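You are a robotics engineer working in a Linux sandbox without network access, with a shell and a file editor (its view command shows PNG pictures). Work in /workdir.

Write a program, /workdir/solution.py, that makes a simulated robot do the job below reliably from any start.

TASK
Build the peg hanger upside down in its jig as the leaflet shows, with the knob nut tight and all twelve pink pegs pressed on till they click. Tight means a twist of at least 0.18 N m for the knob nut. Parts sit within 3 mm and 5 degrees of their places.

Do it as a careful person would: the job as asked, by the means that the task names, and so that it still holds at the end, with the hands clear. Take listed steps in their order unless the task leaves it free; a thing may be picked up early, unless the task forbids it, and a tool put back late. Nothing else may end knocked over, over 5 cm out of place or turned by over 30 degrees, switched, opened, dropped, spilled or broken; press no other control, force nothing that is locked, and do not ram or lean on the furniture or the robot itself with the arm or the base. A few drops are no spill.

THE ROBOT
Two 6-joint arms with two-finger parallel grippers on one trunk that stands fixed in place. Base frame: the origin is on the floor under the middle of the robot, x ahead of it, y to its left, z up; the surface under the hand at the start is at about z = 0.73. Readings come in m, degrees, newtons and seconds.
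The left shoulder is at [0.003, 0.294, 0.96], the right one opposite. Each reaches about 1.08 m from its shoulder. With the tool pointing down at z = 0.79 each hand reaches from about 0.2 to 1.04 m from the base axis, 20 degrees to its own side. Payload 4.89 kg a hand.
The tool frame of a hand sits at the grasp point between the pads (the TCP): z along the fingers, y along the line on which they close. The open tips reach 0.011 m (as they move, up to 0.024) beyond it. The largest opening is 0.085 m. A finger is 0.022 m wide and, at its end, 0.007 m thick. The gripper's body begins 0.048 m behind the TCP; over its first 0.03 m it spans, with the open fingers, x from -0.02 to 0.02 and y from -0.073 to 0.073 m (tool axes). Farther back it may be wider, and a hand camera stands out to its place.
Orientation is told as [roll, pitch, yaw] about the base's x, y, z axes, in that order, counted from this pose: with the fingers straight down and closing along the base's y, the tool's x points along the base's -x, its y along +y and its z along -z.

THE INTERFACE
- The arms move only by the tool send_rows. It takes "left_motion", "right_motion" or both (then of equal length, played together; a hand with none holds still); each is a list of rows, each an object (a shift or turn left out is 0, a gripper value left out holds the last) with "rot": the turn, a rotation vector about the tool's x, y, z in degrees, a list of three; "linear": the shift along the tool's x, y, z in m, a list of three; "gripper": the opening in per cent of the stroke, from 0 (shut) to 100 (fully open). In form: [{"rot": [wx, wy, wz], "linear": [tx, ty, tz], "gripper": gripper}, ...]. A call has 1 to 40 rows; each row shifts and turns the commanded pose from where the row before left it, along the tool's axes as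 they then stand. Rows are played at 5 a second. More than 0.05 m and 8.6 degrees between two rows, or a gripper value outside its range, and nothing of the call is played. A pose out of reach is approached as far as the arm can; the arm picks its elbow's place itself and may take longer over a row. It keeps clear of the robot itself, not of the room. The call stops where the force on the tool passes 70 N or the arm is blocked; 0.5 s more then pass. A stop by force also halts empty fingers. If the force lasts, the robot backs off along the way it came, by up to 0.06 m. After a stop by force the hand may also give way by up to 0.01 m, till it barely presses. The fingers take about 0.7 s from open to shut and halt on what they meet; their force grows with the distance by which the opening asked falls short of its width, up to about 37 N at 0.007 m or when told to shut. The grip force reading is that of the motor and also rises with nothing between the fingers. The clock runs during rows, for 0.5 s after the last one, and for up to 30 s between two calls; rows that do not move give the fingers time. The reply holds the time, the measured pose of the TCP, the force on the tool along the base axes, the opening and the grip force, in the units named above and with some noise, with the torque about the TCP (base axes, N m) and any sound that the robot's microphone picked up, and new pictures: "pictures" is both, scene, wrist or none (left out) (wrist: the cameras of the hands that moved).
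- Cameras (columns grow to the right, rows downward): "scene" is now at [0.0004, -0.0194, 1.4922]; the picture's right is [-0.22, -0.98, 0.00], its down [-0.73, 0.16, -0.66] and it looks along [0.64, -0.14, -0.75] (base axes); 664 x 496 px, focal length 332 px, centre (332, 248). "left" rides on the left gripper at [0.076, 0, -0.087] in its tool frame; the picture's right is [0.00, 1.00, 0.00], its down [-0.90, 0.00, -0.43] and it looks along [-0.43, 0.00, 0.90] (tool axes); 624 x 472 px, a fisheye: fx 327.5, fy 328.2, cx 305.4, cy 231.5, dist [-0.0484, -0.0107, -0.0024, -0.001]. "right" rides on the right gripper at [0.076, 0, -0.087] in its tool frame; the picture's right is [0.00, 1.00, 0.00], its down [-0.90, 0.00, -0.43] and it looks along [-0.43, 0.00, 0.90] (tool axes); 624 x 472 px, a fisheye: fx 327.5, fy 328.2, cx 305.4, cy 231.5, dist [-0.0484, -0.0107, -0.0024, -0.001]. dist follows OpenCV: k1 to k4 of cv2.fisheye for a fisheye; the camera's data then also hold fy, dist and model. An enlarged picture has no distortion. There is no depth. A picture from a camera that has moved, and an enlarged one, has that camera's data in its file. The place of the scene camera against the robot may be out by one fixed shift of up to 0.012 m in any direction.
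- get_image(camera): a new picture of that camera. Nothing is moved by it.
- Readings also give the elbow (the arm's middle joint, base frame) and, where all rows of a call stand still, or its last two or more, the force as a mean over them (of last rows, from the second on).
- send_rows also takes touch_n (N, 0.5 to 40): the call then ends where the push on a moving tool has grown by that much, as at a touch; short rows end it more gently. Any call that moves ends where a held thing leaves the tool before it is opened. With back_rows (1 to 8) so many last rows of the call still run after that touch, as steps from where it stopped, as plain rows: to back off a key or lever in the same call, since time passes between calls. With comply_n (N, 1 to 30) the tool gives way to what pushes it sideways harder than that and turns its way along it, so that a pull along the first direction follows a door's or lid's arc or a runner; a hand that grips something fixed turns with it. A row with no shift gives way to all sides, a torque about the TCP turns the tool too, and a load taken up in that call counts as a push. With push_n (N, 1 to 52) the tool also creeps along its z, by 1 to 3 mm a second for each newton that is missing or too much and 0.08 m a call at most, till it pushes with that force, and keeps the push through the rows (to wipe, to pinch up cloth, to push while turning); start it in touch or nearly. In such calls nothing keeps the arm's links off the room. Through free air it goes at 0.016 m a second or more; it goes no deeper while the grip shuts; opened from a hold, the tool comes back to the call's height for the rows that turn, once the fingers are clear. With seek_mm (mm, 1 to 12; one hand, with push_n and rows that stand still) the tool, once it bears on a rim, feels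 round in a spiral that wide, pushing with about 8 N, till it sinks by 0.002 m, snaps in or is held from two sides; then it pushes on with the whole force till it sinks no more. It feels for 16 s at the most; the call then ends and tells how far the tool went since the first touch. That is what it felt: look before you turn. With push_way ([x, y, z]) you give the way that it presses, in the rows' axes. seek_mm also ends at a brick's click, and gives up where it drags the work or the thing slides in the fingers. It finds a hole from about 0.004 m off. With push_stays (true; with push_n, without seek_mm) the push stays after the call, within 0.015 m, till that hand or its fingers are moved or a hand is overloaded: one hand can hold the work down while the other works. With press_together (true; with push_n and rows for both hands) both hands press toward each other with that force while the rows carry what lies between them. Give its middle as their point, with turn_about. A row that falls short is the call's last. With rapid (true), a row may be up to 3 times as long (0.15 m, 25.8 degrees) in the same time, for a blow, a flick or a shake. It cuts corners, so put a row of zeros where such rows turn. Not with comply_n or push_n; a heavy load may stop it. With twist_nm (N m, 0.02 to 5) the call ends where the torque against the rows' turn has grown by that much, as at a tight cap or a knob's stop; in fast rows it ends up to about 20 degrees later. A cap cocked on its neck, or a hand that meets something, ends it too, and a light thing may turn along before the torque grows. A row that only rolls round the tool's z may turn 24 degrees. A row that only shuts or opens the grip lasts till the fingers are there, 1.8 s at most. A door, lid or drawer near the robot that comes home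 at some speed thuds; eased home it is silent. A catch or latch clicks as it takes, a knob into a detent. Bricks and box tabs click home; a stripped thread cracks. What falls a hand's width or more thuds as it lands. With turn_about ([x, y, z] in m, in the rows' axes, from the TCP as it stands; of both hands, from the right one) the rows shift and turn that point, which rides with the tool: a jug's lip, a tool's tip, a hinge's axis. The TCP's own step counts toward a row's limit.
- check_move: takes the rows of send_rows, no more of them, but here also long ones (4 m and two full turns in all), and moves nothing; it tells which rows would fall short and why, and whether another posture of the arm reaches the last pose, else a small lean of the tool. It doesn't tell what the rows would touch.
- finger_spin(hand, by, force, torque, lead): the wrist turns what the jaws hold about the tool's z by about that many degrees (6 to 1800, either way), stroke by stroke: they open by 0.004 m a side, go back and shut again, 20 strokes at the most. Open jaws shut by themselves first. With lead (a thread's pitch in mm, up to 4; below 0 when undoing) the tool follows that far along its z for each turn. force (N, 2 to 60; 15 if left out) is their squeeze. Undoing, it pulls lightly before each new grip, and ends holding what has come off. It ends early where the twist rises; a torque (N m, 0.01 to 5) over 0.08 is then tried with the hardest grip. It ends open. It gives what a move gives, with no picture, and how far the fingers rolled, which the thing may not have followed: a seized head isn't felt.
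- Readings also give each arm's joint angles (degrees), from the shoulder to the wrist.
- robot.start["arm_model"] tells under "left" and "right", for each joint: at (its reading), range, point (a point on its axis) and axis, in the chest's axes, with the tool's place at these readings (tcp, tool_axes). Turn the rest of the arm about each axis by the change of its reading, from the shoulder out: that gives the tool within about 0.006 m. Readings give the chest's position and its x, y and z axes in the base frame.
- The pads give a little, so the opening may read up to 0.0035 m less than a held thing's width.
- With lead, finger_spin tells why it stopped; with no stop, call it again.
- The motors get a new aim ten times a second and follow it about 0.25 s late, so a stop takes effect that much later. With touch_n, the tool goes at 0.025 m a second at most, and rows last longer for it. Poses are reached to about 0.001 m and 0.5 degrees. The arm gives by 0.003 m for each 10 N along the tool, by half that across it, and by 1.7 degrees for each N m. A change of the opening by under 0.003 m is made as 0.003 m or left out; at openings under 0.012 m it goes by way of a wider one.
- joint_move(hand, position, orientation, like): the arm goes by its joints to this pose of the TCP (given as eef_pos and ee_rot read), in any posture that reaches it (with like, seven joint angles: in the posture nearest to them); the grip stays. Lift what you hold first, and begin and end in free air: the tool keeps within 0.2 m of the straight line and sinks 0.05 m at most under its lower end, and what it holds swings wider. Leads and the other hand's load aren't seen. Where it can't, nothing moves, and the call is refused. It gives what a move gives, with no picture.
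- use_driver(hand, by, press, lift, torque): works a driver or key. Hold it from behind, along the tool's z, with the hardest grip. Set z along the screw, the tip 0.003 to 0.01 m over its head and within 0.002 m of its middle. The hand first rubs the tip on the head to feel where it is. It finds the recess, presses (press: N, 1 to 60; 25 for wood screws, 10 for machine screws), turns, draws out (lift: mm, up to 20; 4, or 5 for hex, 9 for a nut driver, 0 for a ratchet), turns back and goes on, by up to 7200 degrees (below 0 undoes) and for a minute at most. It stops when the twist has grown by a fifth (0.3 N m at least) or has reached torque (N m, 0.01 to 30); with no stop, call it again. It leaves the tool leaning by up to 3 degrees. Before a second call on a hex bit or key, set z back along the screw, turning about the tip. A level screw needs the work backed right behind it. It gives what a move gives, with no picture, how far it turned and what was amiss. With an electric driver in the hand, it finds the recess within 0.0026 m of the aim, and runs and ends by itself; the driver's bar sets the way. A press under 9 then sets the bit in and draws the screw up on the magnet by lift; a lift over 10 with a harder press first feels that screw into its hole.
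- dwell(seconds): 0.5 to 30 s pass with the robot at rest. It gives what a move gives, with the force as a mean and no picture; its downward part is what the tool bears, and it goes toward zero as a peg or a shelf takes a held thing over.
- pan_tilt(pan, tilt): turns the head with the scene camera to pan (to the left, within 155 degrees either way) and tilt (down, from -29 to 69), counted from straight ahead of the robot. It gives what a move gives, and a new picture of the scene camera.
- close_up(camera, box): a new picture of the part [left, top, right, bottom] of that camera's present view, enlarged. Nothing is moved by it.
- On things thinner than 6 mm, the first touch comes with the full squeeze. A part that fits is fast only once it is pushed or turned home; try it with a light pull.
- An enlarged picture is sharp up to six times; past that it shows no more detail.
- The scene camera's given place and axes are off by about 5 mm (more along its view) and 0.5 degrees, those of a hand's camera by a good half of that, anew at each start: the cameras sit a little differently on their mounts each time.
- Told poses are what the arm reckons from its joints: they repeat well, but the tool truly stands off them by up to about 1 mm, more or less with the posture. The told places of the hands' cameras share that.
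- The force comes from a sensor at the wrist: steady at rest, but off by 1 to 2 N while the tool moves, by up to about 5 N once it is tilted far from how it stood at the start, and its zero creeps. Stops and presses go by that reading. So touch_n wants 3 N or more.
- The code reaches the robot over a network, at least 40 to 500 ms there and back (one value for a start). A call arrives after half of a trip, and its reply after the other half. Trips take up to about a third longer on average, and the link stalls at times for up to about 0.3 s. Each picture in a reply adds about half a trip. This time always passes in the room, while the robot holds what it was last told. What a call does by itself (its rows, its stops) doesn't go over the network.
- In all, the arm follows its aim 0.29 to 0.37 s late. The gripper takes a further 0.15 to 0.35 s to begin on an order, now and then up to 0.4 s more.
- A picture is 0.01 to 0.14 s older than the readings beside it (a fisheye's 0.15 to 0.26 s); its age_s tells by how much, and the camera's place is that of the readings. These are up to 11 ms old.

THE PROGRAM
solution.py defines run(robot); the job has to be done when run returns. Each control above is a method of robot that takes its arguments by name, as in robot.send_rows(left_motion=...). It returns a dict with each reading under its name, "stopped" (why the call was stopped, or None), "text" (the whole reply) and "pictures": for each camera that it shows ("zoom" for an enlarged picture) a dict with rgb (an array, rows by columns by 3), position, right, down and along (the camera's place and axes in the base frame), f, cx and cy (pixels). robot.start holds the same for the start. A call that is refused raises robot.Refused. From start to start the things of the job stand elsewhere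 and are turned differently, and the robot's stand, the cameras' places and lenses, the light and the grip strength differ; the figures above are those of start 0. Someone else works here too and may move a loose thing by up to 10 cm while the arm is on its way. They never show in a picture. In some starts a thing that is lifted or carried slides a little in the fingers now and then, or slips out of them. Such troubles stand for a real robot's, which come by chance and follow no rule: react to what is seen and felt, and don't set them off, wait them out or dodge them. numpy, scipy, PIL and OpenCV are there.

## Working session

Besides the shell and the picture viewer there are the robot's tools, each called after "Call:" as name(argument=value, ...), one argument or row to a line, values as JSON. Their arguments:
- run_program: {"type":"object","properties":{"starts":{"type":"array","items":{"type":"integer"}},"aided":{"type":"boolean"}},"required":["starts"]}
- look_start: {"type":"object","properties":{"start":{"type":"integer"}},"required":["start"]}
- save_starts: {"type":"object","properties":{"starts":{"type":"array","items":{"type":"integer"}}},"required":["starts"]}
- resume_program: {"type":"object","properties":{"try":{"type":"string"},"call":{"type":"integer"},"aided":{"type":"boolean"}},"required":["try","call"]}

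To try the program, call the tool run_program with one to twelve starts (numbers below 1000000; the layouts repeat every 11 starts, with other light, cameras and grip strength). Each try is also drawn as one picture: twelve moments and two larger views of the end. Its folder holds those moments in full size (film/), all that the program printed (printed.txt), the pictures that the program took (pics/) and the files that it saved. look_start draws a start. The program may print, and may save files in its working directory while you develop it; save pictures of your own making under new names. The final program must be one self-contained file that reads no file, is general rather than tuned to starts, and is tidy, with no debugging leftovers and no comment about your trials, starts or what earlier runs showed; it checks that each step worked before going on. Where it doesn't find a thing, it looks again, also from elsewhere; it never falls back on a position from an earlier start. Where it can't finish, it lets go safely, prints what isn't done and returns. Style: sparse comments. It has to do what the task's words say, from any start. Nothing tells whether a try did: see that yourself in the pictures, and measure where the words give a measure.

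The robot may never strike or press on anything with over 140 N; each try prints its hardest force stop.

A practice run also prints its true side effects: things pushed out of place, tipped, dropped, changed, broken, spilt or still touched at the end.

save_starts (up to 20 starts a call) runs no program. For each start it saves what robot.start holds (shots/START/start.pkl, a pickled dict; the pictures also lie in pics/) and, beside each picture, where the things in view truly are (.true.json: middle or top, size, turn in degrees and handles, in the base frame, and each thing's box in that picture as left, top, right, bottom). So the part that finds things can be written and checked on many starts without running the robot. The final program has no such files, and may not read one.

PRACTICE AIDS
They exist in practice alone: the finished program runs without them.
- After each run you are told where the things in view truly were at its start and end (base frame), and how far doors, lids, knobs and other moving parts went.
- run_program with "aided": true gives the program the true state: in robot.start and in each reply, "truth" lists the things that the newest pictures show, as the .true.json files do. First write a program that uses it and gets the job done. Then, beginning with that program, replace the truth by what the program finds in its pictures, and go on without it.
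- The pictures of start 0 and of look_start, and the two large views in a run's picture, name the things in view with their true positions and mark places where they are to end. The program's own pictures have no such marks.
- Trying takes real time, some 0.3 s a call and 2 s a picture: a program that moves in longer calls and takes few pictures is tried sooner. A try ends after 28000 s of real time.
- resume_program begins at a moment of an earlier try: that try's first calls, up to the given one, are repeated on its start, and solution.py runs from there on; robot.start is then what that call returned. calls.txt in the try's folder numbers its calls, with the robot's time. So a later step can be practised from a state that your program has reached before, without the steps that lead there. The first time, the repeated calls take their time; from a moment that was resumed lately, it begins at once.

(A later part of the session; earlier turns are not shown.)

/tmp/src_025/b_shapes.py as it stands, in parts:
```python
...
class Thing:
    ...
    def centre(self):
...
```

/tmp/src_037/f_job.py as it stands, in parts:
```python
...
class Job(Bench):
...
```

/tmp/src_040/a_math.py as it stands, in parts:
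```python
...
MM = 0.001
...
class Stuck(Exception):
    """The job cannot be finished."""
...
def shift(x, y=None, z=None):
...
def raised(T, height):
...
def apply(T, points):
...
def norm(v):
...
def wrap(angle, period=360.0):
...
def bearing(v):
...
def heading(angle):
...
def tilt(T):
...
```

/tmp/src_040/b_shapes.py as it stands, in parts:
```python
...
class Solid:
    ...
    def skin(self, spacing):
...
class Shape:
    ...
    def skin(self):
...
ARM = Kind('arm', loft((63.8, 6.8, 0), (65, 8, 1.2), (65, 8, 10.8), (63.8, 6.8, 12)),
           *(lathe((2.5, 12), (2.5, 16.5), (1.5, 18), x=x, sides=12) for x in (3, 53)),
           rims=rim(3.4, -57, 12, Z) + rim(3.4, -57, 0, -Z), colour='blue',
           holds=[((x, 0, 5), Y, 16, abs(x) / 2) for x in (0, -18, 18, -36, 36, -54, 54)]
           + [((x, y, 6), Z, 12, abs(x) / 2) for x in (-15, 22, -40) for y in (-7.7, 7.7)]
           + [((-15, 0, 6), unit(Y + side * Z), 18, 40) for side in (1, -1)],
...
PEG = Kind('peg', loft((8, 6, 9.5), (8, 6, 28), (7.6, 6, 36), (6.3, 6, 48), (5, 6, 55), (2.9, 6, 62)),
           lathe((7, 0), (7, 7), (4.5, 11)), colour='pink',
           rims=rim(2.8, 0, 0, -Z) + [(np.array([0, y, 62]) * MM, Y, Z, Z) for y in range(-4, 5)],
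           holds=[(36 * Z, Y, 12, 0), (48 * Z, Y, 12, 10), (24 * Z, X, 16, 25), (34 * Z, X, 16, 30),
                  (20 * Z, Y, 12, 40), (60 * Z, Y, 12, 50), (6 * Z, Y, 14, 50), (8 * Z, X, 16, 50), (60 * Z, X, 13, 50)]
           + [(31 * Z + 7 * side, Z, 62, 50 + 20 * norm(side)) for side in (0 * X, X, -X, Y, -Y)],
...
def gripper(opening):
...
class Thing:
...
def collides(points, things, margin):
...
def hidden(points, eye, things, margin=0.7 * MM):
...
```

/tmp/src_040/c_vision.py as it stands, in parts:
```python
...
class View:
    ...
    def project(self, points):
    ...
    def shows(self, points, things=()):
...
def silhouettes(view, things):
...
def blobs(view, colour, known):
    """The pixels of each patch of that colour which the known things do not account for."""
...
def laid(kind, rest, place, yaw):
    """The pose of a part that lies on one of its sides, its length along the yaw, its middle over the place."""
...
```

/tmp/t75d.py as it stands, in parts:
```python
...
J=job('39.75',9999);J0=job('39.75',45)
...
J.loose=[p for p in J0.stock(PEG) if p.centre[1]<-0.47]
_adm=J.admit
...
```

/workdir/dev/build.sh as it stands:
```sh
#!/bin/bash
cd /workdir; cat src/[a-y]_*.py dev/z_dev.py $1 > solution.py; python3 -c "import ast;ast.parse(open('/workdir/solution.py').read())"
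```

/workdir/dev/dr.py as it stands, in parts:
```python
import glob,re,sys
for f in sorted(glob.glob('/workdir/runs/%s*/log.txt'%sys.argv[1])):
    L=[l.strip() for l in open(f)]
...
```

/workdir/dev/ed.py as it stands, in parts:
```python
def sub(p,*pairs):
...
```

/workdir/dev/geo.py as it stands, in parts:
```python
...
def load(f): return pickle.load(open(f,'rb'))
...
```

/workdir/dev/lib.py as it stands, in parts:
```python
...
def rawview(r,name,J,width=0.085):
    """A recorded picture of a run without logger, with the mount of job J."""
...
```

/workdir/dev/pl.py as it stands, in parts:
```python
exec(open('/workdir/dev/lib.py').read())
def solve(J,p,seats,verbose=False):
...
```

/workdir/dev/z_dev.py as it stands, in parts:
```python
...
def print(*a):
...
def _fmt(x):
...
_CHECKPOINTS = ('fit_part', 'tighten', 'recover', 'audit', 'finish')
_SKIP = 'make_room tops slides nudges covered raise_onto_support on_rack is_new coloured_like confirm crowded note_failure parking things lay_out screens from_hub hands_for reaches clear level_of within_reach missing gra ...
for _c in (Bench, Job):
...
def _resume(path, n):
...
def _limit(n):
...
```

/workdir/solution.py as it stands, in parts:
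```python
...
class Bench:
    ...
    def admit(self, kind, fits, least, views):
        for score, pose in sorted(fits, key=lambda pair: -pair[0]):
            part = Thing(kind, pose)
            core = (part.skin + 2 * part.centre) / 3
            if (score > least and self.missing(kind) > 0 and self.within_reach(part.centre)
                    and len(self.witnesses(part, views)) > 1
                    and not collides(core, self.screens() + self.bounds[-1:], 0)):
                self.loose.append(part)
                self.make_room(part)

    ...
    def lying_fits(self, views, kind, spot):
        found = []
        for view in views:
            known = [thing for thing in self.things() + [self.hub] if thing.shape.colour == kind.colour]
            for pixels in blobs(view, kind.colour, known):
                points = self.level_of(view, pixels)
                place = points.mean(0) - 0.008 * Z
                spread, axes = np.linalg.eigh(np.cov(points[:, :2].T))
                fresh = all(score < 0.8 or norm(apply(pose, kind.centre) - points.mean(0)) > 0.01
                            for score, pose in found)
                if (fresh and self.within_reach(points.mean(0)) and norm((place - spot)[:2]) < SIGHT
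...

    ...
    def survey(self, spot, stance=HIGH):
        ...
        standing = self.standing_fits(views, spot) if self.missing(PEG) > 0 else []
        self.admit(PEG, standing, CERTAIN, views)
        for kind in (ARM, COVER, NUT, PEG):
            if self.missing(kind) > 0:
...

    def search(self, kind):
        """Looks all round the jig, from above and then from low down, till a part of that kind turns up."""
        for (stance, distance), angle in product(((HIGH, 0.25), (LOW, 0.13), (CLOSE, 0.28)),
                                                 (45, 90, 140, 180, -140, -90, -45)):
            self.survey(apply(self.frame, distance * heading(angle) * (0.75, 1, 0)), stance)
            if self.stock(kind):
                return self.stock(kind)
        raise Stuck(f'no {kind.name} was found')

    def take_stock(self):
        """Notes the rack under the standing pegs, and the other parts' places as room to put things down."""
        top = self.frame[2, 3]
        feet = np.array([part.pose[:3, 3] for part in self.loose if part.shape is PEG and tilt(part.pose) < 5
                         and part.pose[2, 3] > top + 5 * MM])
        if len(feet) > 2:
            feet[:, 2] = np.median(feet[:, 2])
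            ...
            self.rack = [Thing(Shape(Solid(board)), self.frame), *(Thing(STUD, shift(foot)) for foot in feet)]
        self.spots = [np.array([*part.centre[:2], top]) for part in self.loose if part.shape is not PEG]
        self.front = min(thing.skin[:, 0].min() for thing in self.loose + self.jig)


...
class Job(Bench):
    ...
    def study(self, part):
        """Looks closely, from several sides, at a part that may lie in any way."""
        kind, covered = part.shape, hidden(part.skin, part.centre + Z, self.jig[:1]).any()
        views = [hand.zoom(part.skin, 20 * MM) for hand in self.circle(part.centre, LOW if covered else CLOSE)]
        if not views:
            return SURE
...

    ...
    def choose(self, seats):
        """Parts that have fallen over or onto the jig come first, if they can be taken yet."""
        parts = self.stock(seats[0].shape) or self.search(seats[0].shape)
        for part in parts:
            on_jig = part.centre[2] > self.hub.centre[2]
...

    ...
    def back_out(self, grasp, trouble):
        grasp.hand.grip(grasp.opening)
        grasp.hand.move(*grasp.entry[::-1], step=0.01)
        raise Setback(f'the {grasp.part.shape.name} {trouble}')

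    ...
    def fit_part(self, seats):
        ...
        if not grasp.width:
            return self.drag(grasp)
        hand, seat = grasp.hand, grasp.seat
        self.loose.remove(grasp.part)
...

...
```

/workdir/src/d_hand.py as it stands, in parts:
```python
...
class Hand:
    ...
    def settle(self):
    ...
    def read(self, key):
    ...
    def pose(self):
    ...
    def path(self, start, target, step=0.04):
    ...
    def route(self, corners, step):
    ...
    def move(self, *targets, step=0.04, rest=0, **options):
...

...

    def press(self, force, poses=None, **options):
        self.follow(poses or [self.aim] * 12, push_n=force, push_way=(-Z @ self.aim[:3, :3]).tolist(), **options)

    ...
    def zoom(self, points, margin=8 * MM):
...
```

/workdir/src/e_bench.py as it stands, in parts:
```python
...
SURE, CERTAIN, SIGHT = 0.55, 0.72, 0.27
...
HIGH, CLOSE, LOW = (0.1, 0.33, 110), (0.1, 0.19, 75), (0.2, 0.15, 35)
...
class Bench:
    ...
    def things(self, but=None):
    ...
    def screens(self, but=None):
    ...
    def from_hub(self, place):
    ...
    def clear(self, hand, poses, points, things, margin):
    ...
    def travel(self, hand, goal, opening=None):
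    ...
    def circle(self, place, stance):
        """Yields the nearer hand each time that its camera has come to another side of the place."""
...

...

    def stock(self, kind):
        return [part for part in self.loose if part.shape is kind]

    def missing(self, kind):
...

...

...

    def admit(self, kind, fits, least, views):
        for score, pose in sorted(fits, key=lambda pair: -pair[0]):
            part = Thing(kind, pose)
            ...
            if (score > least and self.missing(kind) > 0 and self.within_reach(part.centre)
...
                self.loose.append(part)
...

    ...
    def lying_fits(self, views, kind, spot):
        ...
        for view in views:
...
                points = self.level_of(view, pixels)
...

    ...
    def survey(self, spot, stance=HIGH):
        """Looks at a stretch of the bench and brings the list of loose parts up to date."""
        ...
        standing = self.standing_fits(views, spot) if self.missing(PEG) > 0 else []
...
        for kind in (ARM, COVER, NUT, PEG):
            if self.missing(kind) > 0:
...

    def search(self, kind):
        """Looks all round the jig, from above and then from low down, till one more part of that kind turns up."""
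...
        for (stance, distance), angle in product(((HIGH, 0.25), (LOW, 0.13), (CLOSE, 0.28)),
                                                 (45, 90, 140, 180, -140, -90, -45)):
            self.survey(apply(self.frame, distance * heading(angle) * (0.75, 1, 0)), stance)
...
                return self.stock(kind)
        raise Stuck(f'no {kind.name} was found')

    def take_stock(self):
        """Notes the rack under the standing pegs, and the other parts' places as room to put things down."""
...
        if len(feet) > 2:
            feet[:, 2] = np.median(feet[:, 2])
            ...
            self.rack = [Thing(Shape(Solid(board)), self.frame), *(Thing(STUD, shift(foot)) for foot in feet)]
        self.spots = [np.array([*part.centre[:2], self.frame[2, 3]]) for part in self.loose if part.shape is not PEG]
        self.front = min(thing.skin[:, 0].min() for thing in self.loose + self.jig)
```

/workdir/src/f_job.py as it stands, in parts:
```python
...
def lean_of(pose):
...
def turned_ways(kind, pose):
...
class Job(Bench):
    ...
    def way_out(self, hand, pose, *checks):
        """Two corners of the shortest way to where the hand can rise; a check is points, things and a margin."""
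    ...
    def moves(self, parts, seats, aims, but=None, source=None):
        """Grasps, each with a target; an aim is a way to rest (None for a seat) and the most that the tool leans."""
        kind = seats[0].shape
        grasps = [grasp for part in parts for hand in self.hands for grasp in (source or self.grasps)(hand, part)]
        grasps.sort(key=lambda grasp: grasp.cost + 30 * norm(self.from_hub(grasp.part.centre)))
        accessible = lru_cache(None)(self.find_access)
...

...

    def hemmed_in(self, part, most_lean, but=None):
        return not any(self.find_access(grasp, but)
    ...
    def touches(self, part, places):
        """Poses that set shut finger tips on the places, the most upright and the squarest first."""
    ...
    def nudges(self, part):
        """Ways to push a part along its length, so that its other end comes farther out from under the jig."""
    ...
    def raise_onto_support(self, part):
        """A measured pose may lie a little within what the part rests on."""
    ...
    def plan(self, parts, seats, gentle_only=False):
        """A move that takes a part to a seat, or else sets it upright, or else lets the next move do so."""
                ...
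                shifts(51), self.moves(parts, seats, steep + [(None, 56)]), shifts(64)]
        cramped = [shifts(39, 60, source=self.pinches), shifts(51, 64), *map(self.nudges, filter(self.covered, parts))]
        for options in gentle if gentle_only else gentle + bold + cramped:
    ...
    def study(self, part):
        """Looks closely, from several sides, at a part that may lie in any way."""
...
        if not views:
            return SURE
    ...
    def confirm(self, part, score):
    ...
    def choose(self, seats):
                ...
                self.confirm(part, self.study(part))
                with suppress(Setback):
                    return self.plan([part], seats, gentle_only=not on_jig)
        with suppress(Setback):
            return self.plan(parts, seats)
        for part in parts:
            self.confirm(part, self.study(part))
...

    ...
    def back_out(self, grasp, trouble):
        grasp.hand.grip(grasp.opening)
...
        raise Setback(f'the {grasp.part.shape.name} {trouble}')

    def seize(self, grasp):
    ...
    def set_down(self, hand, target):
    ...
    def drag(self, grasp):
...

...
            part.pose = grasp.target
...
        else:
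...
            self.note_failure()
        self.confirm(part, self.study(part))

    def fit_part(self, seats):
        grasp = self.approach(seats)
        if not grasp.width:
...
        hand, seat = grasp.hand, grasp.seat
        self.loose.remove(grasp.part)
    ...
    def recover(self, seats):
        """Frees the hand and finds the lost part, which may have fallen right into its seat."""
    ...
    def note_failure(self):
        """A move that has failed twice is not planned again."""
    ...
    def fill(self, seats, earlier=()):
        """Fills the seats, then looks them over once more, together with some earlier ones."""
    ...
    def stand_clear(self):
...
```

View /workdir/v/m.png

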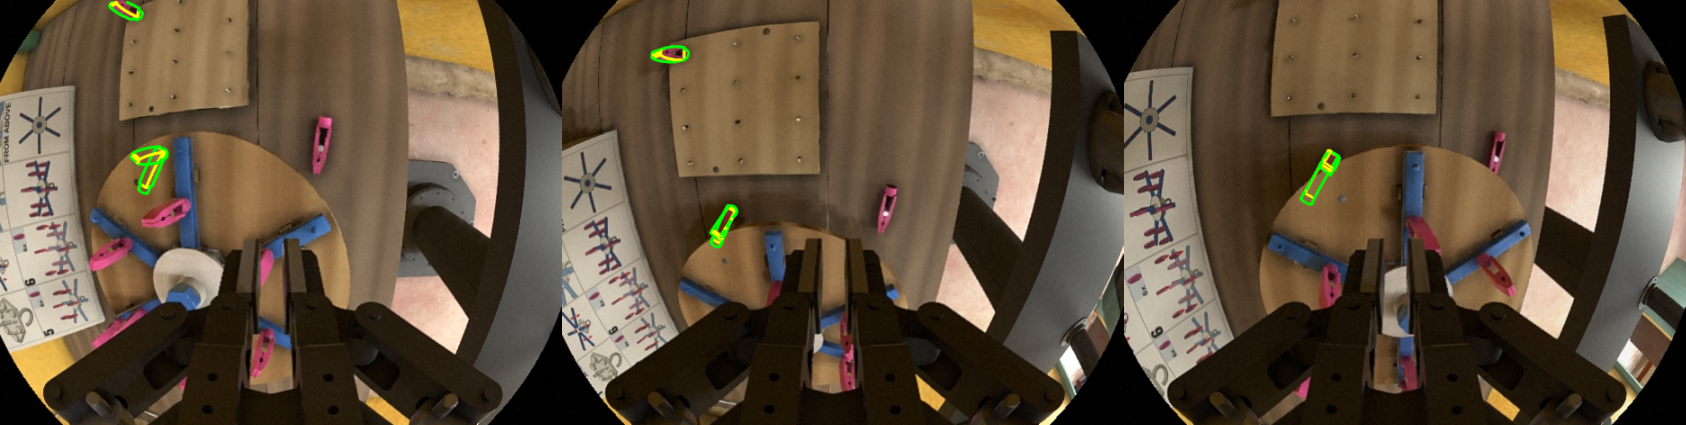

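```bash
cd /workdir && cat > /tmp/ed3.py <<'EOF'
exec(open('/workdir/dev/ed.py').read())
sub('src/e_bench.py',
('''    def admit(self, kind, fits, least, views):
''','''    def coloured_like(self, kind):
        return [thing for thing in self.things() + [self.hub] if thing.shape.colour == kind.colour]

    def is_new(self, part, views):
        """Whether two views show the part, and one of them apart from the known things of its colour."""
        witnesses, shares = self.witnesses(part, views), []
        for view in witnesses:
            columns, rows = view.project(part.skin[view.shows(part.skin, self.screens())]).round().astype(int).T
            shares.append(silhouettes(view, self.coloured_like(part.shape))[rows, columns].mean())
        return len(witnesses) > 1 and min(shares) < 0.65

    def admit(self, kind, fits, least, views):
'''),
("""                    and len(self.witnesses(part, views)) > 1
                    and not collides(core, self.screens() + self.bounds[-1:], 0)):""",
"""                    and not collides(core, self.screens() + self.bounds[-1:], 0) and self.is_new(part, views)):"""),
("""            known = [thing for thing in self.things() + [self.hub] if thing.shape.colour == kind.colour]
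            for pixels in blobs(view, kind.colour, known):""","""            for pixels in blobs(view, kind.colour, self.coloured_like(kind)):"""),
("""        self.admit(PEG, standing, CERTAIN, views)
""","""        self.admit(PEG, [(score, pose) for score, pose in standing if self.on_rack(pose)], CERTAIN, views)
"""),
("""    def stock(self, kind):""","""    def on_rack(self, pose):
        return tilt(pose) < 5 and pose[2, 3] > self.frame[2, 3] + 5 * MM

    def stock(self, kind):"""),
("""        top = self.frame[2, 3]
        feet = np.array([part.pose[:3, 3] for part in self.loose if part.shape is PEG and tilt(part.pose) < 5
                         and part.pose[2, 3] > top + 5 * MM])
""","""        feet = np.array([peg.pose[:3, 3] for peg in self.stock(PEG) if self.on_rack(peg.pose)])
"""),
("np.array([*part.centre[:2], top]) for part","np.array([*part.centre[:2], self.frame[2, 3]]) for part"),
('''till a part of that kind turns up."""
''','''till one more part of that kind turns up."""
        count = len(self.stock(kind))
'''),
("""            if self.stock(kind):
                return self.stock(kind)
""","""            if len(self.stock(kind)) > count:
                return self.stock(kind)
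"""))
sub('src/d_hand.py',('''    def press(self''','''    def retrace(self, *corners):
        """Goes back along a way from as far as the hand has come on it."""
        way = np.array(self.route(corners[::-1], 0.01))
        self.move(*way[norm((way - self.aim)[:, :3, 3]).argmin():])

    def press(self'''))
sub('src/f_job.py',
('''        return self.plan(parts, seats)

''','''        with suppress(Setback):
            return self.plan(parts, seats)
        for part in parts:
            self.confirm(part, self.study(part))
        return self.plan(self.search(kind) if self.missing(kind) > 0 else parts, seats)

'''),
("        parts = self.stock(seats[0].shape) or self.search(seats[0].shape)\n","        kind = seats[0].shape\n        parts = self.stock(kind) or self.search(kind)\n"),
("        grasp.hand.move(*grasp.entry[::-1], step=0.01)\n","        grasp.hand.retrace(raised(grasp.entry[0], 0.03), *grasp.entry, grasp.pose)\n"),
('''    def fit_part(self, seats):''','''    def nudge(self, grasp):
        hand, part, (end, *way_out) = grasp.hand, grasp.part, grasp.exit
        start, way_in = raised(grasp.entry[0], 0.03), [*grasp.entry, grasp.pose, end]
        hand.move(start, opening=0)
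        if hand.move(*way_in, step=0.004, touch_n=6):
            part.pose = grasp.target
            hand.move(*way_out, raised(way_out[-1], 0.03), step=0.005, touch_n=18)
        else:
            hand.retrace(start, *way_in)
            self.note_failure()
        self.confirm(part, self.study(part))

    def fit_part(self, seats):'''),
("            return self.drag(grasp)\n","            return self.nudge(grasp) if grasp.exit else self.drag(grasp)\n"),
("*map(self.nudges, parts)]","*map(self.nudges, filter(self.covered, parts))]"),
("""        kind, covered = part.shape, hidden(part.skin, part.centre + Z, self.jig[:1]).any()
        views = [hand.zoom(part.skin, 20 * MM) for hand in self.circle(part.centre, LOW if covered else CLOSE)]
""","""        kind, stance = part.shape, LOW if self.covered(part) else CLOSE
        views = [hand.zoom(part.skin, 20 * MM) for hand in self.circle(part.centre, stance)]
"""),
("""    def hemmed_in(self""","""    def covered(self, part):
        return hidden(part.skin, part.centre + Z, self.jig[:1]).any()

    def hemmed_in(self"""))
sub('dev/z_dev.py',("_SKIP = 'make_room ","_SKIP = 'make_room tops slides nudges covered raise_onto_support on_rack is_new coloured_like "))
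EOF
python3 /tmp/ed3.py; cat src/[a-f]_*.py | awk 'length>120'; sed -i 's/^_adm=J.admit/_adm=J.admit\n_in=J.is_new\ndef isn(p,v):\n    r=_in(p,v);print("   new?",show(p.pose),r);return r\nJ.is_new=isn/' /tmp/t75d.py; cat >> /tmp/t75d.py <<'EOF'
vs=[rawview('38.75',n+'_right',J,0.011) for n in('415','417','419')]
p=Thing(PEG,pose([595.88,-274.85,730.25],[0,0,51.4]))
for view in J.witnesses(p,vs):
    c,r=view.project(p.skin[view.shows(p.skin,J.screens())]).round().astype(int).T;print(silhouettes(view,J.coloured_like(PEG))[r,c].mean())
EOF
python3 /tmp/t75d.py | cut -c1-250
```

```text
('373', '375', '377') [ 0.64 -0.43  0.73] 1
  fits 0.72 [(0.84, '[ 640.06 -482.89  739.85] [ 0.01 -0.   88.15]'), (0.86, '[ 570.19 -482.45  739.34] [ 0.   -0.   88.22]'), (0.88, '[ 500.69 -482.26  739.96] [-0.   -0.   87.23]')]
  fits 0.55 [(np.float64(0.86), '[ 625.47 -229.18  740.87] [170.47  87.56  48.19]'), (np.float64(0.88), '[ 625.14 -228.99  740.22] [160.91  88.17  39.04]'), (0.84, '[ 640.06 -482.89  739.85] [ 0.01 -0.   88.15]'), (0.86, '[ 570.19 -482.45  739.34] [ 
   new? [ 625.14 -228.99  740.22] [160.91  88.17  39.04] True
   loose [ 639.22 -482.37  740.11] [  0.     0.   -90.17]
   loose [ 569.56 -482.27  739.48] [-0.   -0.01 90.15]
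   loose [ 499.2  -481.73  738.04] [ 0.    0.   87.95]
   loose [ 625.14 -228.99  740.22] [160.91  88.17  39.04]
('415', '417', '419') [ 0.48 -0.35  0.73] 1
  fits 0.72 [(0.82, '[ 640.14 -483.22  739.65] [  0.     0.   -87.65]')]
  fits 0.55 [(np.float64(0.88), '[ 392.68 -309.94  737.63] [ 92.58  -4.78 170.55]'), (0.82, '[ 640.14 -483.22  739.65] [  0.     0.   -87.65]'), (0.78, '[ 595.88 -274.85  730.25] [ 0.   -0.   51.41]')]
   new? [ 392.68 -309.94  737.63] [ 92.58  -4.78 170.55] True
   loose [ 639.22 -482.37  740.11] [  0.     0.   -90.17]
   loose [ 625.14 -228.99  740.22] [160.91  88.17  39.04]
   loose [ 392.68 -309.94  737.63] [ 92.58  -4.78 170.55]
('435', '437', '439') [ 0.45 -0.28  0.73] 1
  fits 0.72 []
  fits 0.55 [(np.float64(0.62), '[ 383.92 -276.07  738.34] [85.44  6.36 72.86]'), (np.float64(0.61), '[ 383.89 -276.47  738.89] [85.93  7.54 73.18]'), (np.float64(0.61), '[ 383.83 -276.62  738.97] [86.1   7.91 73.44]')]
   new? [ 383.92 -276.07  738.34] [85.44  6.36 72.86] True
   loose [ 625.14 -228.99  740.22] [160.91  88.17  39.04]
   loose [ 383.92 -276.07  738.34] [85.44  6.36 72.86]
0.9333333333333333
1.0
```

```bash
cd /workdir && cat > dev/sv2.py <<'EOF'
# how far are the real parts of the first surveys from being taken for known ones?
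exec(open('/workdir/dev/lib.py').read())
import re
for d in sorted(glob.glob('/workdir/runs/03[27]_*')):
    r=d.split('/')[-1].replace('_start','.');L=open(d+'/log.txt').read()
    ids=[list(map(int,re.findall(r'\d+',m))) for m in re.findall(r'_fits\(\[(v\d+, v\d+(?:, v\d+)?)\]',L)];first=ids[0];second=next(i for i in ids if i!=first)
    J=job(r,45);parts=list(J.loose);out=[]
    for p in parts:
        vs=out_v=[view(r,n) for n in (second if p.shape is ARM else first)] if not out or out[-1][0]!=(p.shape is ARM) else vs
        J.loose=[q for q in parts if q is not p];sh=[]
        for v in J.witnesses(p,vs):
            c,w=v.project(p.skin[v.shows(p.skin,J.screens())]).round().astype(int).T;sh.append(silhouettes(v,J.coloured_like(p.shape))[w,c].mean())
        out.append((p.shape is ARM,min(sh,default=-1)))
    print(r,len(out),'%.2f'%max(o[1] for o in out),end='; ')
EOF
python3 dev/sv2.py; cat > /tmp/x75.py <<'EOF'
def _main(robot):
    import glob
    f = sorted(glob.glob('/workdir/runs/039_start75/job*.pkl'))[-1]
    job = _resume(f, 491); job.loose = []
    for s in job.seats: s.filled = True
    for s in job.seats[14:]:
        if min(norm(s.centre[:2] - (0.52, -0.278)), norm(s.centre[:2] - (0.40, -0.209))) < 0.01: s.filled = False
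    for h in job.hands: h.reply = robot.start; h.load = None; h.settle()
    job.busy = job.right
    _prepare(job)
    job.survey(np.array([0.6, -0.28, 0.73]))
    try: job.fill(job.seats[14:], job.seats[8:14]); print('DONE')
    except (Stuck, Setback) as e: print('NOT FINISHED', e)
    job.stand_clear()
def _prepare(job): _limit(9)
EOF
dev/build.sh /tmp/x75.py
```

```text
032.45 19 0.00; 032.46 20 0.00; 032.47 20 0.00; 032.48 20 0.00; 032.49 20 0.00; 032.50 20 0.00; 032.51 20 0.00; 032.52 20 0.00; 032.53 20 0.00; 032.54 20 0.00; 032.55 20 0.00; 037.56 20 0.00; 037.57 20 0.00; 037.58 20 0.00; 037.59 20 0.00; 037.60 20 0.00; 037.61 20 0.00; 037.62 20 0.00; 037.63 20 0.00; 037.64 20 0.00; 037.65 20 0.00; 037.66 20 0.00; 
```

Call:
resume_program(
  try="038_start75",
  call=491,
)

```text
start 75: the program ran to its end; ended at 1729 s after 206 calls; force stops 0; side effects: none; picture: runs/041_start75/film.png
truly, at the start (base frame, m): hanger arm middle [0.411, 0.06, 0.739], turned -9.0 degrees; hanger arm middle [0.404, 0.135, 0.739], turned 21.0 degrees; hanger arm middle [0.537, 0.234, 0.739], turned 6.0 degrees; hanger arm middle [0.581, 0.065, 0.739], turned 5.0 degrees; hanger arm middle [0.611, 0.117, 0.739], turned 7.0 degrees; hanger arm middle [0.641, 0.169, 0.739], turned -5.0 degrees; hub cover middle [0.412, -0.319, 0.738], turned -92.0 degrees; knob nut middle [0.43, -0.425, 0.738], turned -67.0 degrees; hanger peg middle [0.5, -0.343, 0.771], turned -90.0 degrees; hanger peg middle [0.5, -0.389, 0.771], turned -90.0 degrees; hanger peg middle [0.5, -0.435, 0.771], turned -90.0 degrees; hanger peg middle [0.5, -0.481, 0.771], turned -90.0 degrees; hanger peg middle [0.57, -0.343, 0.771], turned -90.0 degrees; hanger peg middle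 [0.57, -0.389, 0.771], turned -90.0 degrees; hanger peg middle [0.57, -0.435, 0.771], turned -90.0 degrees; hanger peg middle [0.57, -0.481, 0.771], turned -90.0 degrees
truly, at the end (base frame, m): hanger arm middle [0.594, -0.183, 0.819], turned -29.0 degrees; hanger arm middle [0.594, -0.098, 0.819], turned 31.0 degrees; hanger arm middle [0.447, -0.097, 0.819], turned 150.0 degrees; hanger arm middle [0.52, -0.055, 0.819], turned 91.0 degrees; hanger arm middle [0.52, -0.225, 0.819], turned -90.0 degrees; hanger arm middle [0.447, -0.182, 0.819], turned -150.0 degrees; hub cover middle [0.521, -0.141, 0.83], turned -69.0 degrees; knob nut middle [0.52, -0.14, 0.847], turned -56.0 degrees; hanger peg middle [0.52, -0.052, 0.853], turned -90.0 degrees; hanger peg middle [0.597, -0.096, 0.853], turned 30.0 degrees; hanger peg middle [0.519, -0.002, 0.853], turned -90.0 degrees; hanger peg middle [0.64, -0.071, 0.853], turned 30.0 degrees; hanger peg middle [0.444, -0.096, 0.853], turned -27.0 degrees; hanger peg middle [0.597, -0.184, 0.853], turned -30.0 degrees; hanger peg middle [0.401, -0.071, 0.853], turned -29.0 degrees; hanger peg middle [0.64, -0.209, 0.853], turned 150.0 degrees
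[696 1723s] DONE
[697 1729s] end, cpu 124
```

```bash
cd /workdir && grep -E "^\s*(seize|nudge|drag|set_down|search|survey|PRINT|back_out|!)|snap" runs/041_start75/log.txt | cut -c1-230 | grep -v "^ *#" | head -50; grep -c "snap" runs/041_start75/log.txt
```

```text
survey([ 600. -280.  730.])
    seize(Grasp(right <peg [ 425.  -284.6  738.3][-160.8   88.7    2.2]> tool [ 395.3 -275.7  754.7][ -1.3 -20.   73.4] lean 20 open 0.08 aside [-2.1 -5.8 16.9] -> spot [ 445.3 -452.7  737.8][-120.   90.    0.]))
    set_down(right, [ 445.3 -452.7  737.8][-120.   90.    0.])
    seize(Grasp(right <peg [ 444.7 -452.8  738.2][-165.6   88.7  -45.6]> tool [ 424.6 -417.9  757.3][  0.4 -42.  -60.3] lean 42 open 0.030000000000000002 aside [ 0.  0. 22.] -> spot [ 429.8 -425.9  729.8][  0.   0. -60.]))
    set_down(right, [ 429.8 -425.9  729.8][  0.   0. -60.])
    seize(Grasp(right <peg [ 429.8 -425.8  729.7][ -0.1  -0.2 -60.2]> tool [ 429.8 -425.7  772.2][ -0.1   0.  -60.2] lean 0 open 0.030000000000000002 aside [ 0.  0. 22.] -> seat [ 400.3 -209.4  821.8][ 0.   0.  29.8]))
      snap_on(right, 32)
      snap_on => True (0.0s)
        search(peg)
          survey([653.   35.5 729.8], [0.1, 0.33, 110])
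          survey([520.7 109.2 729.8], [0.1, 0.33, 110])
          survey([376.8  20.3 729.8], [0.1, 0.33, 110])
          survey([ 332.4 -140.2  729.8], [0.1, 0.33, 110])
          survey([ 375.7 -301.1  729.8], [0.1, 0.33, 110])
          survey([ 519.  -390.8  729.8], [0.1, 0.33, 110])
          survey([ 651.9 -318.   729.8], [0.1, 0.33, 110])
          survey([589.1 -49.1 729.8], [0.2, 0.15, 35])
          survey([520.3 -10.8 729.8], [0.2, 0.15, 35])
          survey([445.5 -57.  729.8], [0.2, 0.15, 35])
          survey([ 422.4 -140.5  729.8], [0.2, 0.15, 35])
          survey([ 444.9 -224.2  729.8], [0.2, 0.15, 35])
          survey([ 519.4 -270.8  729.8], [0.2, 0.15, 35])
        search => [<peg [ 624.1 -227.8  737.8][158.8  88.5  35.7]>] (69.4s)
        ! plan Setback('no way was found to take the peg')
    seize(Grasp(right <peg [ 623.6 -227.2  738.3][-124.6   88.3  112.7]> tool [ 613.1 -257.3  753. ][  1.5  50.  -31.5] lean 50 open 0.08 aside [ 41. -16.   3.] -> spot [583.2 100.7 737.8][-30.  90.   0.]))
    set_down(right, [583.2 100.7 737.8][-30.  90.   0.])
    seize(Grasp(left <peg [582.3 101.  738.2][-126.8   88.5  -96.2]> tool [617.1 121.5 757.8][-1.6 42.  29.4] lean 42 open 0.030000000000000002 aside [ 0.  0. 22.] -> spot [610.  116.2 729.8][0. 0. 0.]))
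    set_down(left, [610.  116.2 729.8][0. 0. 0.])
    seize(Grasp(left <peg [607.6 117.2 729.8][ 0.  -0.   0.8]> tool [607.5 117.2 772.3][0.  0.  0.8] lean 0 open 0.030000000000000002 aside [ 0.  0. 22.] -> seat [ 519.8 -279.4  821.8][  0.    0.  -90.4]))
      snap_on(left, 32)
      snap_on => True (0.0s)
PRINT DONE
PRINT end, cpu 124
6
```

```bash
cd /workdir && (cat /tmp/x75.py; cat <<'EOF'
_plan = Job.plan
def _plan2(self, parts, seats, gentle_only=False):
    p = parts[0]
    if self.covered(p) and norm(self.from_hub(p.centre)) < 0.15:
        self.raise_onto_support(p); self.clearance = NARROW
        self.intent = g = next(self.nudges(p), None); self.clearance = ROOMY
        print('nudge?', _fmt(g))
        if g: return g
        raise Stuck('no nudge')
    return _plan(self, parts, seats, gentle_only)
Job.plan = _plan2
def _prepare(job):
    _limit(2); job.loose = [Thing(PEG, pickle.load(open('/tmp/p75.pkl', 'rb')))]
    job.survey = lambda *a: None
EOF
) > /tmp/x75b.py; python3 - <<'EOF'
import pickle,re
P=pickle.load(open('/tmp/p75.pkl','rb'));s=open('/tmp/x75b.py').read().replace("pickle.load(open('/tmp/p75.pkl', 'rb'))","np.array(%s)"%P.tolist());open('/tmp/x75b.py','w').write(s)
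EOF
dev/build.sh /tmp/x75b.py
```

```text
(no output)
```

Call:
resume_program(
  try="038_start75",
  call=491,
)

```text
start 75: the program ran to its end; ended at 1217 s after 0 calls; force stops 0; side effects: none; picture: runs/042_start75/film.png
truly, at the start (base frame, m): hanger arm middle [0.411, 0.06, 0.739], turned -9.0 degrees; hanger arm middle [0.404, 0.135, 0.739], turned 21.0 degrees; hanger arm middle [0.537, 0.234, 0.739], turned 6.0 degrees; hanger arm middle [0.581, 0.065, 0.739], turned 5.0 degrees; hanger arm middle [0.611, 0.117, 0.739], turned 7.0 degrees; hanger arm middle [0.641, 0.169, 0.739], turned -5.0 degrees; hub cover middle [0.412, -0.319, 0.738], turned -92.0 degrees; knob nut middle [0.43, -0.425, 0.738], turned -67.0 degrees; hanger peg middle [0.5, -0.343, 0.771], turned -90.0 degrees; hanger peg middle [0.5, -0.389, 0.771], turned -90.0 degrees; hanger peg middle [0.5, -0.435, 0.771], turned -90.0 degrees; hanger peg middle [0.5, -0.481, 0.771], turned -90.0 degrees; hanger peg middle [0.57, -0.343, 0.771], turned -90.0 degrees; hanger peg middle [0.57, -0.389, 0.771], turned -90.0 degrees; hanger peg middle [0.57, -0.435, 0.771], turned -90.0 degrees; hanger peg middle [0.57, -0.481, 0.771], turned -90.0 degrees
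truly, at the end (base frame, m): hanger arm middle [0.594, -0.183, 0.819], turned -29.0 degrees; hanger arm middle [0.594, -0.098, 0.819], turned 31.0 degrees; hanger arm middle [0.447, -0.097, 0.819], turned 150.0 degrees; hanger arm middle [0.52, -0.055, 0.819], turned 91.0 degrees; hanger arm middle [0.52, -0.225, 0.819], turned -90.0 degrees; hanger arm middle [0.447, -0.182, 0.819], turned -149.0 degrees; hub cover middle [0.521, -0.141, 0.83], turned -69.0 degrees; knob nut middle [0.52, -0.14, 0.847], turned -56.0 degrees; hanger peg middle [0.52, -0.052, 0.853], turned -90.0 degrees; hanger peg middle [0.597, -0.096, 0.853], turned 30.0 degrees; hanger peg middle [0.52, -0.002, 0.853], turned -90.0 degrees; hanger peg middle [0.64, -0.071, 0.853], turned 30.0 degrees; hanger peg middle [0.444, -0.096, 0.853], turned -27.0 degrees; hanger peg middle [0.597, -0.184, 0.853], turned -30.0 degrees; hanger peg middle [0.401, -0.071, 0.853], turned -29.0 degrees; hanger peg middle [0.641, -0.209, 0.853], turned 150.0 degrees
Traceback (most recent call last):
  File "solution.py", line 1840, in run
    try: _main(_S['robot'])
         ~~~~~^^^^^^^^^^^^^
  File "solution.py", line 1887, in _main
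    try: job.fill(job.seats[14:], job.seats[8:14]); print('DONE')
         ~~~~~~~~^^^^^^^^^^^^^^^^^^^^^^^^^^^^^^^^^
  File "solution.py", line 1816, in g
    try: r = f(*a, **k)
             ~^^^^^^^^^
  File "solution.py", line 1642, in fill
    self.fit_part(empty)
    ~~~~~~~~~~~~~^^^^^^^
  File "solution.py", line 1868, in g
    return f(self, seats)
  File "solution.py", line 1812, in g
    if name in _CHECKPOINTS: _dump(a[0], 'job%03d.pkl' % _S['n'])
                             ~~~~~^^^^^^^^^^^^^^^^^^^^^^^^^^^^^^^
  File "solution.py", line 1790, in _dump
    with open(name, 'wb') as f: _P(f).dump(o)
                                ~~~~~~~~~~^^^
AttributeError: Can't get local object '_prepare.<locals>.<lambda>'

[491 0s] end, cpu 0
```

```bash
cd /workdir && cat > dev/x_nudge.py <<'EOF'
def _stage(job, a, r, rest, skew):
    p = job.loose[0]; seats = [s for s in job.seats if not s.filled]
    spot = job.frame[:3, 3] + 0.205 * heading(a); old = Job.spot_targets
    Job.spot_targets = lambda self, kind, rest, place, but=None: [(0, laid(kind, w, spot, a + 90 + skew + e), None) for w in turned_ways(kind, rest) for e in (0, 180)]
    job.study(p); job.raise_onto_support(p)
    g = next(job.moves([p], seats, [(PEG.rests[rest], 51), (PEG.rests[3 - rest], 51)])); Job.spot_targets = old
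    h = g.hand; job.travel(h, raised(g.entry[0], 0.04), g.opening); job.loose.remove(p); job.seize(g); h.move(*g.exit, step=0.005); job.set_down(h, g.target)
    p = job.loose[0]; fingers = gripper(0).skin; foot = job.frame[:3, 3] + 0.235 * heading(a) + 3 * MM * Z
    for g in job.touches(p, [foot]):
        tips = apply(g.pose, fingers); tips = tips[tips[:, 2] < foot[2] + 0.009]
        end = shift(-(norm(job.from_hub(tips)).min() - 0.007 - r) * heading(a)) @ g.pose; h = g.hand
        if abs(g.pose[:3, 1] @ heading(a + skew)) < 0.14 and job.clear(h, h.path(raised(g.pose, 0.05), g.pose, 0.01) + h.path(g.pose, end, 0.012), fingers, job.things(p), 2 * MM): break
    else: raise Stuck('no staging')
    job.travel(h, raised(g.pose, 0.05), 0); h.move(g.pose, end, step=0.004, touch_n=8); h.move(g.pose, raised(g.pose, 0.05), step=0.01)
    p.pose = shift((r - 0.205) * heading(a)) @ p.pose
def _where(job, p):
    q = job.from_hub(p.centre); return 'a%.0f r%.0f dir %.0f y-up %.1f' % (bearing(q), norm(q) * 1000, wrap(bearing(p.pose[:, 2]) - bearing(q)), p.pose[2, 1])
def _main(robot):
    import glob
    job = _resume(sorted(glob.glob('/workdir/runs/039_start75/job*.pkl'))[-1], 491); job.loose = []
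    for s in job.seats: s.filled = True
    for s in job.seats[14:]:
        if norm(s.centre[:2] - (0.40, -0.209)) < 0.01: s.filled = False
    for h in job.hands: h.reply = robot.start; h.load = None; h.settle()
    job.busy = job.right
    job.survey(np.array([0.42, -0.3, 0.73]))
    for case in _CASES:
        try:
            _stage(job, *case); p = job.loose[0]; print('staged', job.study(p), _where(job, p))
            job.raise_onto_support(p); job.clearance = NARROW; g = next(job.nudges(p), None); job.clearance = ROOMY
            if not g: print('no nudge'); continue
            print('plan lean %.0f to' % lean_of(g.pose), _where(job, Thing(PEG, g.target)))
            job.travel(g.hand, raised(g.entry[0], 0.04), 0); job.nudge(g); print('after', _where(job, p))
        except Setback as e:
            print('setback', e); job.recover([s for s in job.seats if not s.filled]); print([_where(job, p) for p in job.loose])
    job.stand_clear()
_CASES = [(-128, 0.14, 1, 0), (-132, 0.138, 2, 10), (-128, 0.142, 2, -12)]
EOF
dev/build.sh dev/x_nudge.py
```

```text
(no output)
```

Call:
resume_program(
  try="038_start75",
  call=491,
)

```text
start 75: the program ran to its end; ended at 1403 s after 74 calls; force stops 0; side effects: none; picture: runs/043_start75/film.png
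truly, at the start (base frame, m): hanger arm middle [0.411, 0.06, 0.739], turned -9.0 degrees; hanger arm middle [0.404, 0.135, 0.739], turned 21.0 degrees; hanger arm middle [0.537, 0.234, 0.739], turned 6.0 degrees; hanger arm middle [0.581, 0.065, 0.739], turned 5.0 degrees; hanger arm middle [0.611, 0.117, 0.739], turned 7.0 degrees; hanger arm middle [0.641, 0.169, 0.739], turned -5.0 degrees; hub cover middle [0.412, -0.319, 0.738], turned -92.0 degrees; knob nut middle [0.43, -0.425, 0.738], turned -67.0 degrees; hanger peg middle [0.5, -0.343, 0.771], turned -90.0 degrees; hanger peg middle [0.5, -0.389, 0.771], turned -90.0 degrees; hanger peg middle [0.5, -0.435, 0.771], turned -90.0 degrees; hanger peg middle [0.5, -0.481, 0.771], turned -90.0 degrees; hanger peg middle [0.57, -0.343, 0.771], turned -90.0 degrees; hanger peg middle [0.57, -0.389, 0.771], turned -90.0 degrees; hanger peg middle [0.57, -0.435, 0.771], turned -90.0 degrees; hanger peg middle [0.57, -0.481, 0.771], turned -90.0 degrees
truly, at the end (base frame, m): hanger arm middle [0.594, -0.183, 0.819], turned -29.0 degrees; hanger arm middle [0.594, -0.098, 0.819], turned 31.0 degrees; hanger arm middle [0.447, -0.097, 0.819], turned 150.0 degrees; hanger arm middle [0.52, -0.055, 0.819], turned 91.0 degrees; hanger arm middle [0.52, -0.225, 0.819], turned -90.0 degrees; hanger arm middle [0.447, -0.182, 0.819], turned -149.0 degrees; hub cover middle [0.521, -0.141, 0.83], turned -69.0 degrees; knob nut middle [0.52, -0.14, 0.847], turned -56.0 degrees; hanger peg middle [0.52, -0.052, 0.853], turned -90.0 degrees; hanger peg middle [0.597, -0.096, 0.853], turned 30.0 degrees; hanger peg middle [0.52, -0.002, 0.853], turned -90.0 degrees; hanger peg middle [0.64, -0.071, 0.853], turned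 30.0 degrees; hanger peg middle [0.444, -0.096, 0.853], turned -27.0 degrees; hanger peg middle [0.597, -0.184, 0.853], turned -30.0 degrees; hanger peg middle [0.401, -0.071, 0.853], turned -29.0 degrees; hanger peg middle [0.641, -0.209, 0.853], turned 150.0 degrees
[514 1272s] setback the left hand has no clear way
[520 1285s] ['a-128 r205 dir -90 y-up 0.0']
[538 1330s] setback the left hand has no clear way
[544 1342s] ['a-132 r205 dir -80 y-up 0.0']
[557 1386s] setback the peg slipped out of the fingers
[564 1397s] ['a-143 r256 dir 21 y-up -0.1']
[565 1403s] end, cpu 17
```

```bash
cd /workdir && grep -n "travel" runs/043_start75/log.txt | grep -B1 "!" | cut -c1-200; sed -i 's/if abs(g.pose\[:3, 1\] @ heading(a + skew)) < 0.14/if h is job.right and abs(g.pose[:3, 1] @ heading(a + skew)) < 0.14/' dev/x_nudge.py; sed -i 's/^_CASES = .*/_CASES = [(-135, 0.142, 1, 0), (-138, 0.14, 2, -5), (-134, 0.142, 2, -12)]/' dev/x_nudge.py; dev/build.sh dev/x_nudge.py
```

```text
73:    travel => True (0.0s)
74:! travel Setback('the left hand has no clear way')
--
149:    travel => True (0.0s)
150:! travel Setback('the left hand has no clear way')
--
210:  travel(right, [ 399.5 -309.5  775.6][-180.    40.9  -50. ])
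212:  ! travel Setback('the peg slipped out of the fingers')
```

Call:
resume_program(
  try="038_start75",
  call=491,
)

```text
start 75: the program ran to its end; ended at 1276 s after 22 calls; force stops 0; side effects: none; picture: runs/044_start75/film.png
truly, at the start (base frame, m): hanger arm middle [0.411, 0.06, 0.739], turned -9.0 degrees; hanger arm middle [0.404, 0.135, 0.739], turned 21.0 degrees; hanger arm middle [0.537, 0.234, 0.739], turned 6.0 degrees; hanger arm middle [0.581, 0.065, 0.739], turned 5.0 degrees; hanger arm middle [0.611, 0.117, 0.739], turned 7.0 degrees; hanger arm middle [0.641, 0.169, 0.739], turned -5.0 degrees; hub cover middle [0.412, -0.319, 0.738], turned -92.0 degrees; knob nut middle [0.43, -0.425, 0.738], turned -67.0 degrees; hanger peg middle [0.5, -0.343, 0.771], turned -90.0 degrees; hanger peg middle [0.5, -0.389, 0.771], turned -90.0 degrees; hanger peg middle [0.5, -0.435, 0.771], turned -90.0 degrees; hanger peg middle [0.5, -0.481, 0.771], turned -90.0 degrees; hanger peg middle [0.57, -0.343, 0.771], turned -90.0 degrees; hanger peg middle [0.57, -0.389, 0.771], turned -90.0 degrees; hanger peg middle [0.57, -0.435, 0.771], turned -90.0 degrees; hanger peg middle [0.57, -0.481, 0.771], turned -90.0 degrees
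truly, at the end (base frame, m): hanger arm middle [0.594, -0.183, 0.819], turned -29.0 degrees; hanger arm middle [0.594, -0.098, 0.819], turned 31.0 degrees; hanger arm middle [0.447, -0.097, 0.819], turned 150.0 degrees; hanger arm middle [0.52, -0.055, 0.819], turned 91.0 degrees; hanger arm middle [0.52, -0.225, 0.819], turned -90.0 degrees; hanger arm middle [0.447, -0.182, 0.819], turned -149.0 degrees; hub cover middle [0.521, -0.141, 0.83], turned -69.0 degrees; knob nut middle [0.52, -0.14, 0.847], turned -56.0 degrees; hanger peg middle [0.52, -0.052, 0.853], turned -90.0 degrees; hanger peg middle [0.597, -0.096, 0.853], turned 30.0 degrees; hanger peg middle [0.52, -0.002, 0.853], turned -90.0 degrees; hanger peg middle [0.64, -0.071, 0.853], turned 30.0 degrees; hanger peg middle [0.444, -0.096, 0.853], turned -27.0 degrees; hanger peg middle [0.597, -0.184, 0.853], turned -30.0 degrees; hanger peg middle [0.401, -0.071, 0.853], turned -29.0 degrees; hanger peg middle [0.641, -0.209, 0.853], turned 150.0 degrees
Traceback (most recent call last):
  File "solution.py", line 1840, in run
    try: _main(_S['robot'])
         ~~~~~^^^^^^^^^^^^^
  File "solution.py", line 1904, in _main
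    _stage(job, *case); p = job.loose[0]; print('staged', job.study(p), _where(job, p))
    ~~~~~~^^^^^^^^^^^^
  File "solution.py", line 1888, in _stage
    else: raise Stuck('no staging')
          ^^^^^^^^^^^^^^^^^^^^^^^^^
<run_path>.Stuck: no staging

[513 1276s] end, cpu 7
```

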